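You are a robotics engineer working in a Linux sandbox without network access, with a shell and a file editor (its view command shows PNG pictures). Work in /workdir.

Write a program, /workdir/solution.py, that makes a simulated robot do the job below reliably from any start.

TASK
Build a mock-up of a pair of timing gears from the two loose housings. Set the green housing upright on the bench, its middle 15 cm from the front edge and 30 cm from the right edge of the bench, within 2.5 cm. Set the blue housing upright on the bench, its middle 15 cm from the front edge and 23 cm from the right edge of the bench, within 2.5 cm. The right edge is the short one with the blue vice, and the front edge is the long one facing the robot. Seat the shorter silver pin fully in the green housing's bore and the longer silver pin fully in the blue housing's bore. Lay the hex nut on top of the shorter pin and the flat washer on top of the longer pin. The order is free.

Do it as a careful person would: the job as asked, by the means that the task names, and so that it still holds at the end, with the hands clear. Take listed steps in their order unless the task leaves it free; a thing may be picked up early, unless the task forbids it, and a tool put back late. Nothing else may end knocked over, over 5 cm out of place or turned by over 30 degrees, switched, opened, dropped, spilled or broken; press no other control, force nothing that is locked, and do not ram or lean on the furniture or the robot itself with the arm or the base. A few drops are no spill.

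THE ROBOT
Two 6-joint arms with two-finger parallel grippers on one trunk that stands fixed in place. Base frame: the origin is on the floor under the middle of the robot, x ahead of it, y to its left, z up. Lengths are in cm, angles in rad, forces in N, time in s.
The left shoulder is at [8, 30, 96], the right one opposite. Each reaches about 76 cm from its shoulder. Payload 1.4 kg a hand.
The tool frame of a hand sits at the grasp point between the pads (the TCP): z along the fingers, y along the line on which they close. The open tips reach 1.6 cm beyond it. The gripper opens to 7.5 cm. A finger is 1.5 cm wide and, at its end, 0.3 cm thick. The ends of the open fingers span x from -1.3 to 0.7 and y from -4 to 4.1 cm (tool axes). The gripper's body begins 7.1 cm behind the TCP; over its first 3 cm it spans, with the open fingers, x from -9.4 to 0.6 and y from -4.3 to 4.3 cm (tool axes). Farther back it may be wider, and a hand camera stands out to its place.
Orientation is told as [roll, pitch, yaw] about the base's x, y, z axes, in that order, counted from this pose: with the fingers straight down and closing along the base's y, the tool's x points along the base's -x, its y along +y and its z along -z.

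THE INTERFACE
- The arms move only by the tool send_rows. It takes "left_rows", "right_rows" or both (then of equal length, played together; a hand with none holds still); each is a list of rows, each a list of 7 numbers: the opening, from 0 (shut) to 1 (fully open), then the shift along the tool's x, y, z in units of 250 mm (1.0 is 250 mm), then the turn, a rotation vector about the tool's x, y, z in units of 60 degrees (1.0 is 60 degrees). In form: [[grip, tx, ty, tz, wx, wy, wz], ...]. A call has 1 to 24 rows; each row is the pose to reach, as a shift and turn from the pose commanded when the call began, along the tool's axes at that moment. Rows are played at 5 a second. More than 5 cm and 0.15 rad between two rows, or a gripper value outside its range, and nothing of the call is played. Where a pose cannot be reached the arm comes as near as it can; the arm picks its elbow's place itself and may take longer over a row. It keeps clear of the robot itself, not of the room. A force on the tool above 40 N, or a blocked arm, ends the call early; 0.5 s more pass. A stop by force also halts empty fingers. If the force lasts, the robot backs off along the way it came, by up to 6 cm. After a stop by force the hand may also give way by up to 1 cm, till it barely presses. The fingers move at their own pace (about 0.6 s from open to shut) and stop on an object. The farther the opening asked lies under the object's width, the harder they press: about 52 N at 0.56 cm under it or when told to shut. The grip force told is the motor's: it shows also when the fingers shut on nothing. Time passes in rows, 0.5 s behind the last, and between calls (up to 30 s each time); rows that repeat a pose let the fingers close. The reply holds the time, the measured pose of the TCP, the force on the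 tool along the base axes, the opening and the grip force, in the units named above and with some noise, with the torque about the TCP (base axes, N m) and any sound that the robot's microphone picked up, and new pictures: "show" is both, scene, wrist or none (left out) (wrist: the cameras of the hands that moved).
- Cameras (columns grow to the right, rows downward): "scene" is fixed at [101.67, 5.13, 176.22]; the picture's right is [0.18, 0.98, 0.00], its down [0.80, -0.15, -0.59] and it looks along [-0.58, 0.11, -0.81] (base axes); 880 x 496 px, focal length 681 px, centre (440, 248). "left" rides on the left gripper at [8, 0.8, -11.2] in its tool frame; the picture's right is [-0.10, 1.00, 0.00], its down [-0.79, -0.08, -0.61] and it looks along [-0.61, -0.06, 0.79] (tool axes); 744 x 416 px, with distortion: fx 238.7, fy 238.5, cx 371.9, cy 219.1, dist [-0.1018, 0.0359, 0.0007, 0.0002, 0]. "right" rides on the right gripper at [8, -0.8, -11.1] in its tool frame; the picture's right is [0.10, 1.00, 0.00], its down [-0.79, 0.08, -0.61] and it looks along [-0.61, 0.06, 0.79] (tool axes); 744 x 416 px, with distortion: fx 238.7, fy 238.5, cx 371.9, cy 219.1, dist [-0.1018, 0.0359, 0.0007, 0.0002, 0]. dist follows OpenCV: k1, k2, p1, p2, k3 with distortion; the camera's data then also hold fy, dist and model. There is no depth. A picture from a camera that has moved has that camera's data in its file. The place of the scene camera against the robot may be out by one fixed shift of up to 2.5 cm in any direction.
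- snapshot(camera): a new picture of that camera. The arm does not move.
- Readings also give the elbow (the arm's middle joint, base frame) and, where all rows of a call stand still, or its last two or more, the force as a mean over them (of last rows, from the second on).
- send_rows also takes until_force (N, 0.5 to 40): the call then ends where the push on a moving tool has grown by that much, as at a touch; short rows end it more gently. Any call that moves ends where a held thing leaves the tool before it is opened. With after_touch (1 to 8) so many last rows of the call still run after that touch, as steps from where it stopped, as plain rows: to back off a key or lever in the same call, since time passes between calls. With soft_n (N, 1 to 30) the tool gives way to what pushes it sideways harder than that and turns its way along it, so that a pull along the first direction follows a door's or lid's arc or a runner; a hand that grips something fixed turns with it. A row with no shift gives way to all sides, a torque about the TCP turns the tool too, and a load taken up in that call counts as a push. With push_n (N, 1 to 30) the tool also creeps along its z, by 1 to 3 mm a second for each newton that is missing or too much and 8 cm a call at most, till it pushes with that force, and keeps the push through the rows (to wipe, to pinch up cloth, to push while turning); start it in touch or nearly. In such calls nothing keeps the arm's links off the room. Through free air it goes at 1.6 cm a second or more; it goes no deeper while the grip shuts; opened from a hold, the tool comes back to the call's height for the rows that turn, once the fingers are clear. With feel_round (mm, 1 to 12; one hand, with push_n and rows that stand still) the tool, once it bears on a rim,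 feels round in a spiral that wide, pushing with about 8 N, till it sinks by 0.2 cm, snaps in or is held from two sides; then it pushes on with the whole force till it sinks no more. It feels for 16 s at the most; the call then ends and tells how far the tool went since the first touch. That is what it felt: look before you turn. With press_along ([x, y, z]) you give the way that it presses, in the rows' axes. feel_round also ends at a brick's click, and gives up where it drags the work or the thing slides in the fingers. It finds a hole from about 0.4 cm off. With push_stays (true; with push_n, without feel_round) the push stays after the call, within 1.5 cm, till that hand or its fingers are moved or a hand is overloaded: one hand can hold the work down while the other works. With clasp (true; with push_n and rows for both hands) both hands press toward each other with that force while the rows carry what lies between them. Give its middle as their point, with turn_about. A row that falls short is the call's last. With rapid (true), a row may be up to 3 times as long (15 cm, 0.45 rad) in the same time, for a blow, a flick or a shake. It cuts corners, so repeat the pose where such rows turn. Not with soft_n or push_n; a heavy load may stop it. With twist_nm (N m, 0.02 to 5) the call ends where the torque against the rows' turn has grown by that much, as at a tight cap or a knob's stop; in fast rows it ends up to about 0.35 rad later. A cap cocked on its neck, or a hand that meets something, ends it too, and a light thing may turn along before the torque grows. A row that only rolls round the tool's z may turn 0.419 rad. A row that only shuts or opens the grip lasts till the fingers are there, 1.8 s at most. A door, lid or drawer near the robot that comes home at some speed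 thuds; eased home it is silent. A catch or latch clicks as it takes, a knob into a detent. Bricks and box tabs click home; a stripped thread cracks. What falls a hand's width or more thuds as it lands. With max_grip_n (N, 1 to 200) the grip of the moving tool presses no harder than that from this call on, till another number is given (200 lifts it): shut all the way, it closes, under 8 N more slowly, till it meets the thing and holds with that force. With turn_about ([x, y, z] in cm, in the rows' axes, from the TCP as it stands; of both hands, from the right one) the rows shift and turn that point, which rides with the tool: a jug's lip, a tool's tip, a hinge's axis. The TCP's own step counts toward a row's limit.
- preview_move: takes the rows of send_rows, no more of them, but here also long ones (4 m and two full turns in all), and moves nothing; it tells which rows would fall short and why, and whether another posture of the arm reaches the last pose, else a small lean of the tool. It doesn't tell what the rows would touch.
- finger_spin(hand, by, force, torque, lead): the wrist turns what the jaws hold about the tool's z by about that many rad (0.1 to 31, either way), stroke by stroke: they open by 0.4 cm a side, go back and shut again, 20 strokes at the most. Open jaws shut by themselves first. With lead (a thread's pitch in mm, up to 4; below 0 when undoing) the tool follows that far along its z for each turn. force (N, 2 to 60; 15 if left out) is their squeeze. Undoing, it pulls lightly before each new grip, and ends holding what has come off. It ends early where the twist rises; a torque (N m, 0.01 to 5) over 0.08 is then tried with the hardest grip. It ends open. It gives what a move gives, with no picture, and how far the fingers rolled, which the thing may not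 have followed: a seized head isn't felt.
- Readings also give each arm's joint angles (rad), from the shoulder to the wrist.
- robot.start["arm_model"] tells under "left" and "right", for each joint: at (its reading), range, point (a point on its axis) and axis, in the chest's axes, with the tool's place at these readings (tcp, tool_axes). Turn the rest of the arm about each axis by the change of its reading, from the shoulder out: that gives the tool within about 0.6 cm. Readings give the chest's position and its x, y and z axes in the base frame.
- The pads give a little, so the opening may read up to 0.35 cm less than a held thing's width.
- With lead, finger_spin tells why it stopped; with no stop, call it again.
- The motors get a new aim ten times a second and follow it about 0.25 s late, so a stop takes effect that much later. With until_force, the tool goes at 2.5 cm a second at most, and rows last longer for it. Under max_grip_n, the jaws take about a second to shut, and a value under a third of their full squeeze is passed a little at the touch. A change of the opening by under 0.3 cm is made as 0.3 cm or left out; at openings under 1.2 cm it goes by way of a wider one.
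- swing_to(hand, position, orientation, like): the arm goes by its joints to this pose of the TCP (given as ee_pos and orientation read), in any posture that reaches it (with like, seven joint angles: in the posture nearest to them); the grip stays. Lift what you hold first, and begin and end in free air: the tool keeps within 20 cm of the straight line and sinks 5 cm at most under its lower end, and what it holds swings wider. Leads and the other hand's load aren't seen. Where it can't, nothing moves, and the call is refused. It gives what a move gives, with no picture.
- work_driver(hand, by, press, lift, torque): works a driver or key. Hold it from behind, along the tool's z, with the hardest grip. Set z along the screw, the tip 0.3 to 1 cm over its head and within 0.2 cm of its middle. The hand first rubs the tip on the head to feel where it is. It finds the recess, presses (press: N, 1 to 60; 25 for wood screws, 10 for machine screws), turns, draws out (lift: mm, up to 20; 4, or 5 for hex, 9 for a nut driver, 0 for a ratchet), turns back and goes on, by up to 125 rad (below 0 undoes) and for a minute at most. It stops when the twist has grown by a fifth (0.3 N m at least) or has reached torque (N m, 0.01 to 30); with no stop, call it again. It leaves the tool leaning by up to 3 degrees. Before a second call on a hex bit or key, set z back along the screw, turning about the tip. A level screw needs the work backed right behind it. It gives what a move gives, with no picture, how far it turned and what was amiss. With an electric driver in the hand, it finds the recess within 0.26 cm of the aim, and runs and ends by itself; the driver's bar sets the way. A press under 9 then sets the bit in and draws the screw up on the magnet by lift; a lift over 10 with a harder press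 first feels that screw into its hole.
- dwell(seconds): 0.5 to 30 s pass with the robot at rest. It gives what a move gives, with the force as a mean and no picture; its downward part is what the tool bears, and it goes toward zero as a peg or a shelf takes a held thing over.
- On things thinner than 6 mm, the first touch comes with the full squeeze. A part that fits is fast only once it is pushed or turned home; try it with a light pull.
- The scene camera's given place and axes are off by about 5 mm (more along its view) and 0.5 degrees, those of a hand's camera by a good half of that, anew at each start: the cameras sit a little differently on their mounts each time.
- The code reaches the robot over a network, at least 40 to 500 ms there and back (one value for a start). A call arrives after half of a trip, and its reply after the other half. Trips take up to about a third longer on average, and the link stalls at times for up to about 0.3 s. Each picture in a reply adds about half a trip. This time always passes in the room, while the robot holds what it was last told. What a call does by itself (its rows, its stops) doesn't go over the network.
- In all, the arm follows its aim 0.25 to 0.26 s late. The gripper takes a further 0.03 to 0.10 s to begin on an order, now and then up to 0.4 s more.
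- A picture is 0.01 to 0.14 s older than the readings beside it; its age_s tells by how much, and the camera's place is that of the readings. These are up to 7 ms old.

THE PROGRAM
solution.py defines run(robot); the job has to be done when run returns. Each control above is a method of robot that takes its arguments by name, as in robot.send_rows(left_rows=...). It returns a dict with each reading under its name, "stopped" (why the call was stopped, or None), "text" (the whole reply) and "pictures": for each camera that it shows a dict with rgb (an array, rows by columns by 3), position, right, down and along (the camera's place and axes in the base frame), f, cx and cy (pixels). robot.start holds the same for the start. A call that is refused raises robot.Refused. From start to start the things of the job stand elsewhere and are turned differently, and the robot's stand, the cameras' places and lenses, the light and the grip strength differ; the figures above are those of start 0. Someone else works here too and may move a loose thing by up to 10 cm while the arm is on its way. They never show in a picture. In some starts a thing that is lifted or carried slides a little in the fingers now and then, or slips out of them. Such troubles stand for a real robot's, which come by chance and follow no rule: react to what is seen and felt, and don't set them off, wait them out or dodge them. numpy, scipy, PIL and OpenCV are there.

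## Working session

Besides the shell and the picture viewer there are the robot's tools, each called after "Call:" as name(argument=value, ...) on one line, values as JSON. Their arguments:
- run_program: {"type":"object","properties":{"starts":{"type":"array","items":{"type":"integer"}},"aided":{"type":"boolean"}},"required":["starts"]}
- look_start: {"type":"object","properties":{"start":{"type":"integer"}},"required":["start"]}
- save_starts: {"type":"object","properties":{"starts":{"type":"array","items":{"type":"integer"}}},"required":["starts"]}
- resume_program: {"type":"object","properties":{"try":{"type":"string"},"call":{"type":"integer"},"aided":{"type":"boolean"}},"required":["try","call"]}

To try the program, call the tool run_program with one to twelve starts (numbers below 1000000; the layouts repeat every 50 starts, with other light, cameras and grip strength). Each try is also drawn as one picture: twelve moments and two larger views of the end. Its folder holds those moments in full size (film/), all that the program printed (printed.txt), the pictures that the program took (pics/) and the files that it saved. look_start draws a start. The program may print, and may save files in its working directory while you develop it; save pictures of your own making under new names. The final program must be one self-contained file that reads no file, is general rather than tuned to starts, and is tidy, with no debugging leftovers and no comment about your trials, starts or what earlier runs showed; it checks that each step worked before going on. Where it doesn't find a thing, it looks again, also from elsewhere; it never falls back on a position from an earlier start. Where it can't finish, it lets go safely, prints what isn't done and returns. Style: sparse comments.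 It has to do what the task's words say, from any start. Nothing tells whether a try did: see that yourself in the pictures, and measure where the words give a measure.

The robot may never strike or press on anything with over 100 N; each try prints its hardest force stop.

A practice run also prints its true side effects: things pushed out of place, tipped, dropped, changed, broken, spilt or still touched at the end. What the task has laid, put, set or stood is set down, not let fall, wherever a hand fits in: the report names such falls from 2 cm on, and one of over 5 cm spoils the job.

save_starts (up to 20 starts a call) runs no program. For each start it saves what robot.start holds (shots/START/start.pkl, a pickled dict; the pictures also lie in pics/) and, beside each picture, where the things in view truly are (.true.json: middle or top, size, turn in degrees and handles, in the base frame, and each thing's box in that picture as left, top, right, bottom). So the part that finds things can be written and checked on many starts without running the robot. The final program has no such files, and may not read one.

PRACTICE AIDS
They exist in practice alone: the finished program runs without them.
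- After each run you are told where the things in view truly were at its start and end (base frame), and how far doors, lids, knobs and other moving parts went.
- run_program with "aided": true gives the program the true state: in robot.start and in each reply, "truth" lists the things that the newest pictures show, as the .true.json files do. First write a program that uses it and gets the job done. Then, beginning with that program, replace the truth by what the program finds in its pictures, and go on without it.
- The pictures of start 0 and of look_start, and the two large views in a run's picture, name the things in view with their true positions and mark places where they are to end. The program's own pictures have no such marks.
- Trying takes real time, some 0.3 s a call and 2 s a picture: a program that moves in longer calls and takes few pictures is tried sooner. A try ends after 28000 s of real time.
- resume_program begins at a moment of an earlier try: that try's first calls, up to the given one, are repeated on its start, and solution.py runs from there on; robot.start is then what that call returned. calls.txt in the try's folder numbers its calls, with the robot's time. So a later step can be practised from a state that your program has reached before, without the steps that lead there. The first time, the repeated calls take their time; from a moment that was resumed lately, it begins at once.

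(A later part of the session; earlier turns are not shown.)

```bash
cd /workdir; cat src/h_job.py
```

```text
# ---------------------------------------------------------------- looking about

class Trouble(Exception):
    pass


class Scout(World):
    def travel(self, arm, p, R):
        """Takes the empty hand over everything to this pose, once the other hand is out of the way."""
        for other in self.arms:
            if other is not arm and norm(p - self.rest(arm)) > 4:
                self.park(other)
        here, turned = arm.pose()
        high = BENCH + 10
        if here[2] < high - 2:
            arm.follow([(here + UP * 2.5, turned), (arm.within_reach(np.r_[here[:2], high], turned), turned)], 2.0)
        arm.grip = 1.0
        over = [(arm.within_reach(np.r_[p[:2], high], R), R)] if p[2] < high and norm((p - here)[:2]) > 4 else []
        if not arm.follow(over + [(p, R)], 3.5):
            raise Trouble(f"the {arm.name} arm met something")

    def rest(self, arm):
        return np.array([27, arm.pivots[0, 1] * 1.1, BENCH + 18])

    def park(self, arm):
        if norm(arm.pose()[0] - self.rest(arm)) > 4:
            self.travel(arm, self.rest(arm), hand_turn(0, 0.1))

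    def peer(self, spot, targets=(), swing=0.0, back=0.0, height=10):
        """Looks at a spot with the nearer hand's camera, so that it shows short of the fingertips."""
        arm = min(self.arms, key=lambda arm: norm(spot - arm.pivots[0]))
        for tilt in np.arange(0.1 + back, 0.9, 0.08):
            R = hand_turn(arm.bearing(spot) + swing, tilt)
            eye, ray = R @ [8, 0, -11.2], R @ [-5.5, 0, 12.8]
            p = spot - eye + ray * (height + eye[2] + BENCH - spot[2]) / ray[2]
            if arm.margin(p, R) > 0.15:
                break
        self.travel(arm, arm.within_reach(p, R), R)
        return self.look(arm, targets, edges=True)

    def overview(self):
        for arm in self.arms:
            self.park(arm)
        return self.look(edges=True)

    def sweep(self):
        """Views of the whole area: the scene's, then the hands' along the front and farther back."""
        for _ in range(3):
            yield self.overview()
        low, high = self.area()
        for x, ys in ((11, (0.14, 0.36, 0.56, 0.76)), (22, (0.7, 0.48, 0.28, 0.1))):
            for y in ys:
                yield self.peer(on_bench([low[0] + x, low[1] + y * (high[1] - low[1])]), height=13)

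    def confirm(self, part):
        """Looks closely at where the part should be, from several sides; follows it if it is nearby."""
        for swing, back in ((0, 0.1), (0.6, 0.3), (-0.6, 0.2), (0, 0.4)):
            spot = self.place(part)
            view = self.peer(spot + UP * SIZE[part.kind][1] / 2, [part], swing, back)
            if part in view.seen:
                return True
            if part.kind in PINS and which_pin(view, spot) == LOOKS_LIKE[part.kind]:
                break
            if spot[2] < BENCH + 1:
                self.search(view, part, spot)
            elif self.below(part)[0].known:
                self.follow_along(part, self.below(part)[0], 0.35)
        part.rejected.append(on_bench(self.place(part)))
        part.known = False
        return False

    def find(self, part):
        """Searches ever more widely until a close view shows the part."""
        self.say("find", part.kind)
        if part.known and self.confirm(part):
            return
        part.rejected = []
        for view in self.sweep():
            if self.search(view, part) and self.confirm(part):
                return
        raise Trouble("it was not found")

    def find_corner(self):
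        inside = np.min([self.place(part)[:2] for part in self.known()] or [[50, -10]], 0) - 2
        views = [self.overview()]
        for offset in ([-2, -4], [-2, 10], [4, -8], [-6, 0], [-4, 20], [0, -14]):
            views.append(self.peer(on_bench(inside + offset), height=14))
            front = find_edge(views, 0, inside[0], (inside[1], inside[1] + 45))
            right = front and find_edge(views, 1, inside[1], (front + 2, front + 24))
            if len(views) > 2 and right is not None:
                self.estimate.reset("corner", [front, right], [1.0, 1.0])
                self.fit_edges(views[-1])
                return
        raise Trouble("the bench's edges were not found")


# ---------------------------------------------------------------- the job

class Job(Scout):
    LEAN = 0.24
    TRIES = 5

    def obstacles(self, *but):
        but = [*but, *self.riders(but[0])] if but else []
        standing = [part for part in self.known() if part.holder is None and part not in but]
        return np.vstack([np.zeros(4)] + [columns(part.kind, *self.pose(part)) for part in standing])

    def below(self, part):
        """The parts that this one belongs on, from the top down."""
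        under = self.parts.get(GOES_ON.get(part.kind))
        return [under] + self.below(under) if under else []

    def goal(self, part):
        if part.kind in HOUSINGS:  # a little apart, so that one flange can't land on the other
            return on_bench(self.corner() + FROM_EDGES[part.kind] + [0, 0.3 if part.kind == "green" else -0.3])
        under = self.below(part)[0]
        return self.place(under) + UP * (0 if part.kind in PINS else SIZE[under.kind][1])

    def riders(self, part):
        """The parts that stand in or over this housing."""
        return [other for other in map(self.parts.get, PINS + RINGS) if part.kind in HOUSINGS and other.known
                and not other.holder and norm((self.place(other) - self.place(part))[:2]) < 1.2]

    def in_place(self, part):
        if not part.known or part.holder or not all(self.in_place(under) for under in self.below(part)[:1]):
            return False
        miss = self.place(part) - self.goal(part)
        slack = 0.7 if part.kind in PINS else 1.7 if self.riders(part) else 1.1
        return norm(miss[:2]) < slack and abs(miss[2]) < 0.3

    def stretch(self, p):
        return np.min([arm.stretch(p) for arm in self.arms], 0)

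    def spare_spots(self, part):
        """Free places within easy reach, the nearest first."""
        spots = on_bench(self.corner() + grid(np.arange(6, 21, 2.0), np.arange(8, 55, 2.0)))
        taken = [self.place(other) for other in self.known() if other is not part]
        taken += [self.goal(self.parts[kind]) for kind in HOUSINGS]
        room = norm(spots[:, None] - on_bench(taken)).min(1)
        cost = norm(spots - self.place(part)) + 6 * np.maximum(9 - room, 0) + 2 * np.maximum(self.stretch(spots), 50)
        return spots[np.argsort(cost)[:8]]

    def put_way(self, part, arm, tilt, load, spot):
        """The cost, yaw and lean for setting the part down at a spot, or else at its goal; or None."""
        foot = self.goal(part) if spot is None else spot
        under, options = self.below(part)[:1] if spot is None else [], []
        yaws = arm.bearing(foot) + np.radians(np.arange(-60, 61, 10))
        for lean in np.radians([0, 5, 10, 15] if part.kind == "washer" else [0]):
            stands = [(foot, tilt + lean)]
            if under and part.kind in PINS:
                stands.append((foot + UP * (SIZE[under[0].kind][1] - 1), tilt + self.LEAN))
            way = best_yaw(arm, part.kind, stands, yaws, self.obstacles(part, *under), self.corner()[0] + 26, load)
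            options += [(way[0] + 5 * lean ** 2, way[1], lean)] if way else []
        return min(options, default=None)

    def plan(self, part, spot):
        """The arm, its tilt and yaw for taking the part, and the yaw and lean for setting it down; or None."""
        (foot, R), best = self.pose(part), (np.inf,)
        obstacles = self.obstacles(part)
        for arm in self.arms:
            for tilt in np.radians(np.arange(10, 61, 5)):
                cost = (12 if part.kind == "washer" else 1.5) * tilt ** 2
                if cost > best[0]:
                    break
                yaws = arm.bearing(foot) + np.radians(np.arange(-70, 71, 10))
                if part.kind == "nut":
                    yaws = np.arctan2(R[1, 0], R[0, 0]) + np.radians(np.arange(0, 360, 60))
                take = best_yaw(arm, part.kind, [(foot, tilt)], yaws, obstacles, self.corner()[0] + 26)
                if take:
                    load = load_balls(part.kind, (foot, R), grip_pose(part.kind, foot, take[1], tilt))
                    put = self.put_way(part, arm, tilt, load, spot)
                    if put and cost + take[0] + put[0] < best[0]:
                        best = cost + take[0] + put[0], arm, tilt, take[1], *put[1:]
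        self.say("plan", part.kind, spot, len(best) > 1 and best[1].name, np.degrees(best[2:]), "cost %.2f" % best[0])
        return best[1:] or None

    def take(self, part, arm, tilt, yaw, trusted):
        """Grips the part; gives False, with nothing touched, if it doesn't show where it should be."""
        def pose(lift=0.0):
            p, R = grip_pose(part.kind, self.place(part), yaw, tilt)
            return p + UP * lift, R

        def still_there():
            seen = part in self.look(arm, [part]).seen
            return (seen or trusted) and norm(pose()[0] - p) < 1.5 and not self.in_place(part)

        p, R = pose()
        self.travel(arm, arm.within_reach(np.r_[p[:2], max(BENCH + 8.5, p[2] + 3)], R), R)
        if not still_there():
            return False
        arm.grip = (width(part.kind) + 2.6) / 7.5
        if not arm.follow([pose(3.0), pose(1.3)], 1.2):
            raise Trouble("the hand met something above it")
        if not still_there():
            return False
        arm.grip = (width(part.kind) + 1.6) / 7.5
        if part.kind == "washer":
            self.straddle(part, arm, pose)
        else:
            hover = 0.35 * (part.kind == "nut")  # tips that touch the bench can't be shifted sideways
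            arm.shift([pose(max(hover + 0.1, 0.3))])
            arm.settle(*pose(hover), 0.12, 0.15, 0.15)
            arm.settle(*pose(), 0.4, 0.12, 0.3, 3)
        self.say("at", arm.pose()[0] - pose()[0])
        for force in [4] * (part.kind == "washer") + [GRIP[part.kind][3]]:  # a hard first touch can flick it away
            arm.set_grip(0, force)
            self.say("grip", arm.opening)
            if abs(arm.opening - width(part.kind) + 0.1) > 0.3:
                part.sure = part.turn_known = False
                self.estimate.fade(part.kind, 1, [0.4, 0.4, 0, 0, 0, 0])
                self.back_off(arm, part)
                raise Trouble("the grip missed it")
        self.hold(part, arm)
        return True

    def straddle(self, part, arm, pose):
        """Stands the fingertips on the bench close beside a flat part, and checks that it lies right between them."""
        def tips(x):
            p, R = arm.pose(x)
            return (p + R @ FINGER[0])[2:] - BENCH - 0.05

        for _ in range(3):
            arm.grip = (width(part.kind) + 1.6) / 7.5
            arm.shift([pose(0.6)])
            arm.settle(*pose(0.5), 0.12, 0.15, 0.15)
            arm.touch_down(arm.pose()[0][2] - pose()[0][2])
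            self.say("touch", tips(self.estimate.x), arm.pose()[0] - pose()[0])
            self.estimate.x, self.estimate.cov = self.estimate.fit(tips, arm.blocks, self.estimate.x, 0.1)
            arm.set_grip(width(part.kind) + 0.6)
            self.look(arm, [part])
            if norm((arm.pose()[0] - pose()[0])[:2]) < 0.28:
                return
            arm.shift([(arm.pose()[0] + UP * 0.9, pose()[1])])
        arm.touch_down(0.9)

    def back_off(self, arm, part):
        arm.set_grip(max(width(part.kind) + 1.6, arm.opening + 1))
        p, R = arm.pose()
        arm.follow([(p + UP * 1.5, R), (p + UP * 2.8 - 1.5 * R[:, 2], R)], 0.8)
        self.estimate.fade(arm.blocks[1], 0, arm.SWAY)

    def aimed(self, part, foot, yaw, lean=0.0):
        """The tool's pose that stands the held part there, tipped by lean over its edge nearest the hand."""
        (tool, turned), (p, R) = part.holder.pose(), self.pose(part)
        righting = np.cross(R[:, 2], UP)
        upright = rot(righting / max(1, norm(righting) / 0.6)) @ turned
        upright = rot(UP * wrap(yaw - np.arctan2(upright[1, 1], upright[0, 1]) + np.pi / 2)) @ upright
        edge = rot(UP * yaw) @ [-SIZE[part.kind][0], 0, 0]
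        tip = rot(rot(UP * yaw) @ [0, -lean, 0])
        return foot + edge - tip @ (upright @ turned.T @ (p - tool) + edge), tip @ upright

    def check_grip(self, part):
        if part.holder.opening < width(part.kind) - 0.6:
            self.say("slipped", part.holder.opening, self.place(part))
            self.let_go(part, BENCH, 1.0)
            part.named = part.turn_known = False
            raise Trouble("it slipped out")

    def carry(self, part, p, R):
        """Lifts the part and takes it, as low as the other parts allow, to above this pose of the tool."""
        arm = part.holder
        balls = np.vstack([hand_balls(arm.opening), load_balls(part.kind, self.pose(part), arm.pose())])
        legs = route(arm.pose(), (p, R), balls, self.obstacles(), arm.pose()[0][2] + 1.4, self.corner()[0])
        for leg in legs:
            if leg is not legs[0] and part.kind not in RINGS:
                hang = arm.pose()[0][2] - self.place(part)[2]
                self.watch(part)
                slid = max(arm.pose()[0][2] - self.place(part)[2] - hang, 0)
                leg = [(p + UP * slid, R) for p, R in leg]
            self.say("leg", len(leg), leg[0][0][2] - arm.pose()[0][2])
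            done = arm.rise(leg[0][0][2]) and arm.follow(leg, 1.3)
            self.check_grip(part)
            if not done:
                raise Trouble("it met something on the way")

    def watch(self, part, housing=None):
        """Sees how the part sits in the fingers, and that the housing that it goes to is still there."""
        self.estimate.fade(part.kind, 1, [0.04, 0, 0.04, 0, 0.01, 0])
        view = self.look(part.holder, [part] + self.below(part))
        if part not in view.seen:
            self.estimate.fade(part.kind, 1, [0.3, 0, 0.3, 0, 0.1, 0])
            self.track(view, [part], [part])
        if housing and housing not in view.seen:
            if not self.search(view, housing, self.place(housing)) or not self.in_place(housing):
                housing.sure = False
                raise Trouble(f"the {housing.kind} housing has moved")

    def release(self, part, level):
        arm = part.holder
        self.check_grip(part)
        self.say("down", self.place(part) - self.goal(part))
        self.let_go(part, level)
        self.back_off(arm, part)
        self.look(arm, [part] + self.below(part))
        self.say("left", self.place(part) - self.goal(part), part.sure)

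    def set_down(self, part, yaw, lean, spot):
        arm, under = part.holder, self.below(part) if spot is None else []

        def pose(lift):
            return self.aimed(part, (self.goal(part) if spot is None else spot) + UP * lift, yaw, lean)

        self.carry(part, *pose(1.3))
        self.watch(part, *under[-1:])
        if self.place(part)[2] - (self.goal(part) if under else on_bench([0, 0]))[2] > 2:
            arm.follow([pose(1.2)], 0.6)
            self.watch(part)
        arm.shift([pose(0.5)])
        if under:
            self.watch(part)
            arm.settle(*pose(0.4), 0.1)
        arm.settle(*pose(0.03), 0.3 if under else 0.5, 0.12, 1, 3)
        self.release(part, self.goal(part)[2] if under else BENCH)

    def slide(self, housing, foot, yaw):
        """Shifts a housing along the bench, so that its pin comes with it."""
        arm, riders = housing.holder, self.riders(housing)
        arm.follow([self.aimed(housing, spot + UP * 0.2, yaw) for spot in (self.place(housing), foot)], 0.3)
        arm.settle(*self.aimed(housing, foot, yaw), 0.5, 0.15, 1, 3)
        for rider in riders:
            self.follow_along(rider, housing, 0.2)
        self.release(housing, BENCH)

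    def insert(self, pin, yaw):
        """Dips the leaning pin's edge in the bore, draws it to the wall, which centres the housing, and rights it."""
        arm, housing = pin.holder, self.below(pin)[0]
        rim, outward = SIZE[housing.kind][1], rot(UP * yaw)[:, 0]

        def pose(out, lift, lean=self.LEAN):
            return self.aimed(pin, self.place(housing) + outward * out + UP * (rim + lift), yaw, lean)

        def height():
            return self.place(pin)[2] - BENCH

        self.carry(pin, *pose(0.45, 1.4, 0))
        for out in (0.45, 0.6, 0.35):
            self.watch(pin, housing)
            arm.follow([pose(out, 1.2)], 0.6)
            self.watch(pin)
            arm.shift([pose(out, 0.5)])
            self.watch(pin)
            arm.settle(*pose(out, 0.25), 0.12)
            self.say("hover", self.rel(pin, yaw))
            arm.settle(*pose(out, -0.25), 0.3, 0.1, 1, 3)
            self.say("dip", self.rel(pin, yaw))
            arm.settle(*pose(-0.2, -0.65), 0.2, 0.15, 1, 3)
            self.say("swept", self.rel(pin, yaw))
            if height() < rim - 0.05:
                arm.shift([pose(-0.3, -1.0, self.LEAN / 2), pose(-0.3, -1.5, 0)], 0.25)
                self.say("upright", self.rel(pin, yaw))
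            self.check_grip(pin)
            if height() < rim - 0.5:
                arm.settle(*pose(0, -rim, 0), 0.4, 0.15, 1, 3)
                if height() < 0.5:
                    self.follow_along(housing, pin, 0.3)
                    return self.release(pin, BENCH)
            p, R = arm.pose()
            arm.follow([(p + UP * (rim + 1.4 - height()), R)], 0.4)
            arm.rise(arm.pose()[0][2] + rim + 1.4 - height())
            self.check_grip(pin)
            self.estimate.fade(housing.kind, 1, [0.4, 0.4, 0, 0, 0, 0.15])
            self.estimate.fade(pin.kind, 1, [0.1, 0, 0.1, 0, 0.04, 0])
            self.estimate.fade(arm.blocks[1], 0, arm.SWAY)
            arm.shift([pose(0.45, 1.6, 0)], 0.6)
        raise Trouble("it doesn't go into the bore")

    def move(self, part, spot=None):
        """Takes the part to a spot on the bench, or else to its goal."""
        for trusted in (False, False, True):
            plan = self.plan(part, spot)
            if plan is None:
                raise Trouble("no hand can take it there")
            arm, part.tilt, take, put, lean = plan
            if self.take(part, arm, part.tilt, take, trusted):
                if self.riders(part):
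                    return self.slide(part, self.goal(part) if spot is None else spot, put)
                if part.kind in PINS and spot is None:
                    return self.insert(part, put)
                return self.set_down(part, put, lean, spot)
            if self.in_place(part):
                return
            self.find(part)
        raise Trouble("it doesn't stay where it was seen")

    def in_the_way(self, part):
        """The part that has to go to a spare spot before this one can go to its place, if any."""
        riding = [rider for housing in self.known() for rider in self.riders(housing)]
        others = [other for other in self.known() if other not in [part] + riding and not self.in_place(other)]
        for other in others if part.kind in HOUSINGS else []:
            radius = 3.4 if other.kind in HOUSINGS else SIZE[other.kind][0]
            if norm((self.place(other) - self.goal(part))[:2]) < 3.7 + radius:
                return other
        if self.plan(part, None):
            return None
        if self.stretch(self.place(part)) > 60:  # the hand that reaches it leans too far to finish with it
            return part
        ends = on_bench([self.place(part), self.goal(part)])
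        return min(others, key=lambda other: norm(self.place(other) - ends).min(), default=part)

    def advance(self, part):
        other = self.in_the_way(part)
        if other is None:
            return self.move(part)
        for spot in self.spare_spots(other):
            if self.plan(other, spot):
                return self.move(other, spot)
        raise Trouble(f"no hand can move the {NAMES[other.kind]}")

    def put_aside(self, part):
        """Stands a held part on a free spot, or failing that lowers it as far as it goes and lets go."""
        arm = part.holder
        try:
            load = load_balls(part.kind, self.pose(part), arm.pose())
            for spot in self.spare_spots(part):
                put = self.put_way(part, arm, part.tilt, load, spot)
                if put:
                    return self.set_down(part, *put[1:], spot)
        except Trouble:
            if part.holder is None:
                return
        p, R = arm.pose()
        arm.follow([(p - UP * (self.place(part)[2] - BENCH + 0.3), R)], 0.4)
        self.let_go(part, BENCH, 1.0)
        self.back_off(arm, part)

    def attempt(self, action, part):
        try:
            action(part)
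        except Trouble as trouble:
            self.say("TROUBLE", part.kind, trouble)
            part.failures.append(str(trouble))
            for held in self.known():
                if held.holder:
                    self.put_aside(held)

    def work(self):
        parts = list(self.parts.values())
        for part in parts[:2]:
            self.attempt(self.find, part)
        self.find_corner()
        inspected = False
        for turn in range(40):
            self.overview()
            for part in parts:
                if not part.sure and len(part.failures) < self.TRIES:
                    self.attempt(self.find, part)
            if turn == 0:
                self.peer(on_bench(self.corner() + [9, 7]), height=13)
                self.say("corner", self.corner())
            ready = [part for part in parts if part.sure and len(part.failures) < self.TRIES and not self.in_place(part)
                     and all(self.in_place(under) for under in self.below(part))]
            if ready:
                inspected = False
                self.attempt(self.advance, min(ready, key=lambda part: (part.kind in RINGS, len(part.failures))))
            elif all(part.sure or len(part.failures) >= self.TRIES for part in parts):
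                if inspected:
                    return
                inspected = True
                for part in parts:
                    part.sure = False


def run(robot):
    job = Job(robot)
    try:
        job.work()
        for arm in job.arms:
            job.park(arm)
    except (Trouble, robot.Refused) as trouble:
        print("Stopped:", trouble)
    for part in job.parts.values():
        if job.corner() is None or not (part.sure and job.in_place(part)):
            print(f"Not done: the {NAMES[part.kind]} is not in its place", *[f"({why})" for why in part.failures[-1:]])
```

```bash
cd /workdir; cat src/a_head.py src/b_view.py src/c_find.py src/d_filter.py
```

```text
"""Sets two housings on the bench, seats a pin in each and tops the pins with a nut and a washer.

Lengths are in cm. One Kalman filter holds the places of the parts and of the bench's edges together
with the errors of the cameras and arms; every picture refines it by fitting the parts' outlines.
"""
import cv2
import numpy as np
from scipy.linalg import block_diag
from scipy.spatial.transform import Rotation

BENCH = 82.0
UP = np.array([0.0, 0.0, 1.0])
FINGERS_DOWN = np.diag([-1.0, 1.0, -1.0])
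JOINTS = [0, 1, 3, 4, 5, 6]

# Radius where it is gripped, and height.
SIZE = {"blue": (1.8, 2.3), "green": (2.0, 2.0), "long": (1.25, 5.7), "short": (1.25, 4.8),
        "nut": (0.86, 0.8), "washer": (1.2, 0.25)}
HOUSINGS, PINS, RINGS = ("blue", "green"), ("long", "short"), ("nut", "washer")
NAMES = {"blue": "blue housing", "green": "green housing", "long": "longer pin", "short": "shorter pin",
         "nut": "nut", "washer": "washer"}
LOOKS_LIKE = {"long": "short", "short": "long", "nut": "washer", "washer": "nut"}
BORE = 1.39
FLANGE = (2.9, 2.4, 0.4)
FROM_EDGES = {"green": (15.0, 30.0), "blue": (15.0, 23.0)}
GOES_ON = {"short": "green", "long": "blue", "nut": "short", "washer": "long"}


def rot(v):
    return cv2.Rodrigues(np.array(v, float))[0]


def rotvec(R):
    return Rotation.from_matrix(R).as_rotvec()


def norm(v):
    return np.linalg.norm(v, axis=-1)


def unit(v):
    return v / (norm(v)[..., None] + 1e-12)


def wrap(angle, period=2 * np.pi):
    return (angle + period / 2) % period - period / 2


def grid(xs, ys):
    return np.stack(np.meshgrid(xs, ys, indexing="ij"), -1).reshape(-1, 2)


def square(reach, step):
    steps = np.arange(-reach, reach + step / 2, step)
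    return np.pad(grid(steps, steps), ((0, 0), (0, 1)))


def on_bench(xy):
    xy = np.asarray(xy, float)[..., :2]
    return np.concatenate([xy, np.full(xy.shape[:-1] + (1,), BENCH)], -1)


# ---------------------------------------------------------------- pictures

def sample(image, uv):
    flat = uv.reshape(-1, 2).astype(np.float32)
    count = len(flat)
    flat = np.pad(flat, ((0, 512 - count % 512), (0, 0))).reshape(-1, 512, 2)
    out = cv2.remap(image, flat, None, cv2.INTER_LINEAR, borderMode=cv2.BORDER_REPLICATE)
    return out.reshape(-1, *image.shape[2:])[:count].reshape(*uv.shape[:-1], *image.shape[2:])


def blur(image, sigma):
    return cv2.GaussianBlur(image, (0, 0), sigma)


def normals(uv):
    t = unit(np.gradient(uv, axis=-2))
    return np.stack([t[..., 1], -t[..., 0]], -1)


class View:
    """A picture with its lens, its pose (eye, axes) and a field of edge directions."""

    def __init__(self, picture):
        self.eye = np.array(picture["position"], float)
        told = np.array([picture["right"], picture["down"], picture["along"]]).T
        self.axes = Rotation.from_matrix(told).as_matrix()
        self.focal = np.array([picture["f"], picture.get("fy", picture["f"])])
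        self.centre = np.array([picture["cx"], picture["cy"]]) - 0.5
        self.dist = np.array(picture.get("dist", np.zeros(5)), float)
        self.rgb = blur(picture["rgb"].astype(np.float32), 0.6)
        self.hand = None
        self.solids = {}
        log = np.log(self.rgb + 25)
        gx, gy = (cv2.Sobel(log, cv2.CV_32F, dx, 1 - dx, ksize=3, scale=1 / 8) for dx in (1, 0))
        xx, yy, xy = (blur((a * b).mean(2), 0.7) for a, b in ((gx, gx), (gy, gy), (gx, gy)))
        self.noise = float(np.sqrt(np.percentile(xx + yy, 30)))
        floor = (2.2 * self.noise) ** 2 + 0.006 ** 2
        self.field = np.dstack([xx - yy, 2 * xy, xx + yy]) / (xx + yy + floor)[..., None]

    def lens(self, local):
        z = np.maximum(local[..., 2], 1e-3)
        x, y = np.clip(local[..., 0] / z, -3, 3), np.clip(local[..., 1] / z, -3, 3)
        k1, k2, p1, p2, k3 = self.dist
        r2 = x * x + y * y
        gain = 1 + r2 * (k1 + r2 * (k2 + r2 * k3))
        u = x * gain + 2 * p1 * x * y + p2 * (r2 + 2 * x * x)
        v = y * gain + p1 * (r2 + 2 * y * y) + 2 * p2 * x * y
        return np.stack([u, v], -1) * self.focal + self.centre

    def project(self, points):
        return self.lens((points - self.eye) @ self.axes)

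    def pixels(self, points):
        """Pixels to a cm at these points."""
        return self.focal[0] / norm(points - self.eye)

    def steepness(self, points):
        return unit(self.eye - points)[..., 2]

    def shows(self, points, but=None):
        """Which points are in the picture and hidden neither by the camera's hand nor by a known part."""
        uv = self.project(points)
        seen = (uv > 3).all(-1) & (uv < np.array(self.rgb.shape[1::-1]) - 4).all(-1)
        if self.hand is not None:
            p, R, opening = self.hand
            for faces in hand_solids(opening):
                seen &= ~pierces((self.eye - p) @ R, (points - p) @ R, faces)
        for part, (p, R) in self.solids.items():
            if part is not but:
                radius, height = SIZE[part.kind]
                seen &= ~blocked((self.eye - p) @ R, (points - p) @ R, radius + 0.06, 0, height + 0.04)
        return seen

    def agreement(self, uv, n):
        """Per piece of outline: 1 where the picture has an edge along it, -1 across it, else 0."""
        f = sample(self.field, uv)
        return (f[..., 0] * (n[..., 0] ** 2 - n[..., 1] ** 2) + f[..., 1] * 2 * n[..., 0] * n[..., 1]).mean(-1)

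    def snap(self, uv, reach):
        """Moves each piece of outline onto the nearest edge; gives it with its normals and contrast."""
        n = normals(uv)
        t = np.arange(-reach - 0.75, reach + 0.76, 0.25)
        profile = sample(self.rgb, uv[:, :, None] + t[:, None] * n[:, :, None]).mean(1)
        slope = np.sqrt(((profile[:, 4:] - profile[:, :-4]) ** 2).mean(-1))
        t = t[3:-3]
        before, here, after = slope[:, :-2], slope[:, 1:-1], slope[:, 2:]
        peaks = here * ((here >= before) & (here >= after))
        best = np.argmax(peaks * np.exp(-(t / reach) ** 2), 1)
        at = np.arange(len(uv)), best
        bend = np.minimum(before[at] - 2 * here[at] + after[at], -1e-9)
        offset = t[best] + 0.125 * np.clip((before[at] - after[at]) / bend, -1, 1)
        return uv + offset[:, None, None] * n, n, peaks[at] / (profile.mean((1, 2)) + 25)


# ---------------------------------------------------------------- outlines (pieces of 4 points)

def arc(radius, z, start, end, pieces):
    a = (start + (end - start) * (np.arange(4 * pieces) + 0.5) / (4 * pieces)).reshape(pieces, 4)
    return np.stack([radius * np.cos(a), radius * np.sin(a), np.full_like(a, z)], -1)


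def ring(radius, z, pieces):
    return arc(radius, z, 0, 2 * np.pi, pieces)


def line(p, q, pieces):
    t = ((np.arange(4 * pieces) + 0.5) / (4 * pieces)).reshape(pieces, 4, 1)
    return np.array(p) * (1 - t) + np.array(q) * t


def blocked(eye, points, radius, z0, z1):
    """Whether an upright cylinder round the origin stands between the eye and the points."""
    d = points - eye
    rise = np.where(np.abs(d[..., 2]) < 1e-6, 1e-6, d[..., 2])
    ta, tb = (z0 - eye[2]) / rise, (z1 - eye[2]) / rise
    lo, hi = np.maximum(np.minimum(ta, tb), 0), np.minimum(np.maximum(ta, tb), 1)
    nearest = np.clip(-(d[..., :2] @ eye[:2]) / ((d[..., :2] ** 2).sum(-1) + 1e-9), lo, hi)
    return (lo < hi) & (norm(eye[:2] + nearest[..., None] * d[..., :2]) < radius)


def pierces(eye, points, faces):
    """Whether the solid {x: faces[:, :3] @ x <= faces[:, 3]} stands between the eye and the points."""
    rate = (points - eye) @ faces[:, :3].T
    t = (faces[:, 3] - faces[:, :3] @ eye) / np.where(np.abs(rate) < 1e-6, 1e-6, rate)
    return np.where(rate <= -1e-6, t, 0).max(-1) < np.where(rate > -1e-6, t, 1).min(-1).clip(max=1)


def hand_solids(opening):
    inner = opening / 2 - 0.08
    solids = [np.array([[1, 0, 0, 1.0], [-1, 0, 0, 9.4], [0, 1, 0, 6.3], [0, -1, 0, 6.3], [0, 0, 1, -4.4]])]
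    for side in (1, -1):
        solids.append(np.array([[1, 0, 0, 0.75], [0, 0, 1, 1.75], [0, -side, 0, -inner],
                                [0, side, 0.3, inner + 1.0], [-1, 0, 1, 2.3]]))
    return solids


def finger_outline(opening):
    """Both fingers as their hand's camera sees them, in the tool frame; the normals point inward."""
    front = [(0.62, 1.68, -3.4), (0.62, 0.8, -1.4), (0.62, 0.46, 0.3), (0.62, 0.26, 1.5)]
    back = [(-0.49, 0.02, 1.6), (-0.86, 0.02, 1.2), (-1.49, 0.02, 0.5), (-2.1, 0.02, -0.3)]
    pieces = [line(p, q, 2) for edge in (front, back) for p, q in zip(edge, edge[1:])]
    one = np.vstack(pieces + [line((0.54, 0.18, 1.6), (0.54, 0.04, 1.6), 1)]) + [0, opening / 2, 0]
    return np.vstack([one, one[:, ::-1] * [1, -1, 1]])


def flange_outline(kind, eye):
    a, b, top = FLANGE
    corners = np.array([[a, -b], [a, b], [-a, b], [-a, -b], [a, -b]])
    out = []
    for i, (p, q) in enumerate(zip(corners, corners[1:])):
        along = unit(q - p)
        p, q = p + 0.8 * along, q - 0.8 * along
        if kind == "blue":  # one corner is chipped: leave out both that it may be
            p, q = p + 1.3 * along * (i % 2 == 0), q - 1.4 * along * (i % 2 == 1)
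        z = 0.0 if (eye[:2] - p) @ [along[1], -along[0]] > 0 else top
        out.append(line([*p, z], [*q, z], 3))
    out = np.vstack(out)
    radius, height = SIZE[kind]
    return out[~blocked(eye, out, radius + 0.15, 0, height + 0.15).any(1)]


def outline(kind, eye, corners=True):
    """The edges of a part seen from eye, both in the part's frame (origin in the middle of its foot)."""
    radius, height = SIZE[kind]
    if kind == "washer":
        return np.vstack([ring(radius, height, 10), ring(0.65, height, 6)])
    if kind == "nut":
        tips = [(0.93 * np.cos(a), 0.93 * np.sin(a), height - 0.05) for a in np.arange(7) * np.pi / 3]
        flats = [line(p, q, 2) for p, q in zip(tips, tips[1:])]
        return np.vstack([ring(0.42, height, 6)] + (flats if corners else [ring(radius, height - 0.05, 6)]))
    facing = np.arctan2(eye[1], eye[0])
    half = np.arccos(min(radius / (norm(eye[:2]) + 1e-9), 1))

    def flanks(z0, z1, pieces):
        feet = [radius * np.array([np.cos(a), np.sin(a)]) for a in (facing + half, facing - half)]
        return [line([*foot, z0], [*foot, z1], pieces) for foot in feet if half > 0.7]

    if kind in HOUSINGS:
        back = arc(radius, height - 0.05, facing + half, facing - half + 2 * np.pi, 5)
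        out = [ring(BORE, height, 12), back] + flanks(0.9, height - 0.1, 1)
        return np.vstack(out + ([flange_outline(kind, eye)] if corners else []))
    out = flanks(0.2, height - 0.2, 4)
    for z, face_seen in ((height, eye[2] > height + 1), (0.0, eye[2] < -1)):
        if face_seen:
            out.append(ring(radius - 0.03, z, 10))
        elif half > 0.7:
            out.append(arc(radius - 0.02, z, facing - half, facing + half, 5))
    return np.vstack(out or [ring(radius, height, 10)])


# ---------------------------------------------------------------- searching a picture

def edge_profile(view, axis, at, span):
    """How much of each bench-plane line {axis: at} over the span shows as an edge."""
    along = np.arange(*span, 0.4)
    best = np.zeros(len(at))
    for turn in np.radians([-1.5, -0.75, 0, 0.75, 1.5]):
        xy = np.empty((len(at), len(along), 2))
        xy[..., axis] = at[:, None] + turn * (along - along.mean())
        xy[..., 1 - axis] = along
        uv = view.project(on_bench(xy))
        seen = view.shows(on_bench(xy))
        agree = view.agreement(uv[:, :, None], normals(uv)[:, :, None])
        best = np.maximum(best, (agree * seen).sum(1) / np.maximum(seen.sum(1), 0.4 * len(along)))
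    return blur(best[None], 1.0)[0]


def find_edge(views, axis, inside, span):
    """The straight edge that the most views agree on, going down the axis from inside the bench."""
    at = np.arange(inside, inside - 30, -0.1)
    profiles = np.array([edge_profile(view, axis, at, span) for view in views])
    votes = cv2.dilate(profiles, np.ones((1, 19))) > 0.45
    if votes.sum(0).max() < min(len(views), 2):
        return None
    first = np.argmax(votes.sum(0))
    near = slice(max(first - 9, 0), first + 19)
    return at[near][np.argmax(profiles[votes[:, first], near], 1)].mean()


def tinted(rgb, kind):
    r, g, b = np.moveaxis(rgb + 10, -1, 0)
    if kind == "green":
        return (g > 1.3 * r) & (b > 1.12 * r) & (g > 1.05 * b)
    return (b > 1.25 * g) & (b > 1.25 * r) & (g < 1.2 * r)


def likeness(view, kind, spots, R=np.eye(3), but=None, edges_only=False):
    """How well the part, turned by R and with its foot at each of the nearby spots, fits the picture."""
    radius, height = SIZE[kind]

    def place(points):
        return spots[:, None, None] + points @ R.T

    def colours(points):
        return sample(view.rgb, view.project(place(points)))

    def shades(*radii, z=height):
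        return np.log(colours(np.vstack([ring(r, z, 3) for r in radii])) + 10).mean(-1).reshape(len(spots), -1)

    def visible_mean(values, points, least):
        seen = view.shows(place(points)[:, :, 1], but)
        return (values * seen).sum(1) / np.maximum(seen.sum(1), least * seen.shape[1])

    edges = outline(kind, (view.eye - spots.mean(0)) @ R, corners=False)
    uv = view.project(place(edges))
    agreement = view.agreement(uv, normals(uv[len(uv) // 2]))
    score = visible_mean(agreement, edges, 0.4 if edges_only else 0.7)
    if kind == "washer" and spots[:, 2].mean() > BENCH + 3:  # the bare pin has the same rim, but no hole
        score = np.minimum(score, visible_mean(agreement[:, -6:], edges[-6:], 0.4))
    if kind in HOUSINGS:
        body = np.vstack([ring(radius - 0.2, height, 6), ring(2.2, 0.4, 4)])
        colour = visible_mean(tinted(colours(body), kind).mean(-1), body, 0.4)
        return 0.5 * score + 0.5 * colour - tinted(colours(ring(5.0, 0.5, 6)), kind).mean((1, 2))
    if edges_only:
        return score
    outside = shades(1.9 if kind in RINGS else 2.2, z=0.2)
    around = np.median(outside, 1)[:, None]
    face = shades(0.75 * radius) - around
    if kind in PINS:
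        busy = sample(view.field[..., 2], view.project(place(ring(0.3, height, 1)))).mean((1, 2))
        return score - 0.15 * busy - np.clip(-np.median(face, 1) - 0.25, 0, 0.5)
    score -= 1.5 * np.clip(np.percentile(np.abs(outside - around), 65, axis=1) - 0.04, 0, 0.25)
    hole = (shades(0.1) - around).mean(1)
    if kind == "nut":
        face = np.median(face, 1)
        return score + 0.7 * np.clip(np.maximum(face, 0) / 2 - hole - 0.72, -0.7, 0.1) - 2 * np.clip(-face, 0, 0.3)
    darkest = np.percentile(shades(0.1, 0.25, 0.45, 0.65, 0.9) - around, 15, axis=1)
    score -= 2 * np.clip(-darkest - 0.2, 0, 0.3) + 2 * np.clip(hole - 0.05, 0, 0.3)
    return score + 0.5 * np.clip(np.percentile(face, 20, axis=1), 0, 0.2)


def scan(view, kind, low, high):
    """Scores of the upright part at the spots of a grid on the bench."""
    step = 0.4 if kind in HOUSINGS else 0.2
    tile = grid(np.arange(0, 4, step), np.arange(0, 4, step))
    spots, scores = [np.zeros((0, 3))], [np.zeros(0)]
    for corner in grid(np.arange(low[0], high[0], 4), np.arange(low[1], high[1], 4)):
        some = on_bench(corner + tile)
        top = some + UP * SIZE[kind][1]
        some = some[view.shows(top) & (view.pixels(top) * view.steepness(top) > (2.4 if kind in RINGS else 1.2))]
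        if kind in HOUSINGS and len(some):
            rims = some[:, None] + ring(SIZE[kind][0] - 0.2, SIZE[kind][1], 2).reshape(-1, 3)
            some = some[tinted(sample(view.rgb, view.project(rims)), kind).any(1)]
        if len(some):
            spots.append(some)
            scores.append(likeness(view, kind, some))
    return np.vstack(spots), np.concatenate(scores)


def which_pin(view, spot):
    """Which pin stands near this spot, by the height of its rim over its foot; None if that isn't clear."""
    def best(points, spots):
        uv = view.project(spots[:, None, None] + points)
        scores = view.agreement(uv, normals(uv[len(uv) // 2])).mean(1)
        return spots[np.argmax(scores)], scores.max()

    def level(points):
        uv = view.project(points)
        found, n, _ = view.snap(uv, 2)
        off, rate = (((end - uv) * n).sum(-1).mean(-1) for end in (found, view.project(points + UP)))
        return points[0, 0, 2] + off @ rate / (rate @ rate)

    radius, eye = SIZE["long"][0], view.eye - spot
    facing, half = np.arctan2(eye[1], eye[0]), np.arccos(min(radius / norm(eye[:2]), 1))
    base, rim = arc(radius - 0.02, 0, facing - half, facing + half, 8), ring(radius - 0.03, 0, 10)
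    flanks = [line(p + UP * 0.2, p + UP * 4.2, 3) for p in (base[0, 0], base[-1, -1])]
    foot, foot_fit = best(np.vstack([base] + flanks), on_bench(spot) + square(2.0, 0.07))
    top, top_fit = best(rim, foot + UP * np.arange(4.0, 6.6, 0.05)[:, None])
    length = level(top + rim) - level(foot + base) + 0.08  # with the chamfers
    fitting = [kind for kind in PINS if abs(length - SIZE[kind][1]) < 0.33]
    return fitting[0] if fitting and min(foot_fit, top_fit) > 0.35 else None


def best_turn(view, kind, p, R):
    """R turned about the part's axis so that the flange or the nut's flats fit the picture."""
    turns = [R @ rot(UP * a) for a in np.radians(np.arange(0, 60 if kind == "nut" else 180, 4))]
    scores = []
    for turn in turns:
        eye = (view.eye - p) @ turn
        points = p + (outline(kind, eye) if kind == "nut" else flange_outline(kind, eye)) @ turn.T
        uv = view.project(points)
        scores.append((view.agreement(uv, normals(uv)) * view.shows(points[:, 1])).sum())
    return turns[np.argmax(scores)]


# ---------------------------------------------------------------- estimation

class Filter:
    """An iterated Kalman filter over named blocks of unknowns."""

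    def __init__(self):
        self.x, self.cov, self.at = np.zeros(0), np.zeros((0, 0)), {}

    def reset(self, name, mean, sd):
        if name not in self.at:
            self.at[name] = np.arange(len(sd)) + len(self.x)
            self.x, self.cov = np.pad(self.x, (0, len(sd))), np.pad(self.cov, (0, len(sd)))
        self.fade(name, 0, sd)
        self.x[self.at[name]] = mean

    def fade(self, name, keep, sd):
        """Scales a block by keep and makes it less sure by sd."""
        i = self.at[name]
        self.x[i] *= keep
        self.cov[i] *= keep
        self.cov[:, i] *= keep
        self.cov[i, i] += np.square(sd)

    def sd(self, name):
        return np.sqrt(np.maximum(np.diag(self.cov)[self.at[name]], 0))

    def linear(self, function, x, names):
        value = function(x)
        slope = np.zeros((len(value), len(x)))
        for i in np.concatenate([self.at[name] for name in names]):
            if self.cov[i, i] > 0:
                nudged = x.copy()
                nudged[i] += 1e-4
                slope[:, i] = (function(nudged) - value) / 1e-4
        return value, slope

    def replace(self, name, function, names, sd):
        """A block becomes a function of the unknowns."""
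        value, slope = self.linear(function, self.x, names)
        change = np.eye(len(self.x))
        change[self.at[name]] = slope
        self.cov = change @ self.cov @ change.T
        self.x[self.at[name]] = value
        self.fade(name, 1, sd)

    def fit(self, misfit, names, x, sd, shared=0):
        """The unknowns and their covariance if misfit(x) is 0 but for noise; outliers count little."""
        value, slope = self.linear(misfit, x, names)
        wanted = slope @ (x - self.x) - value
        spread = slope @ self.cov @ slope.T + shared
        variance = np.square(sd) + np.zeros(len(value))
        for _ in range(4):
            inverse = np.linalg.inv(spread + np.diag(variance))
            variance = np.square(sd) + (variance * (inverse @ wanted)) ** 2 / 1.5
        gain = self.cov @ slope.T @ inverse
        cov = self.cov - gain @ slope @ self.cov
        return self.x + gain @ wanted, (cov + cov.T) / 2
```

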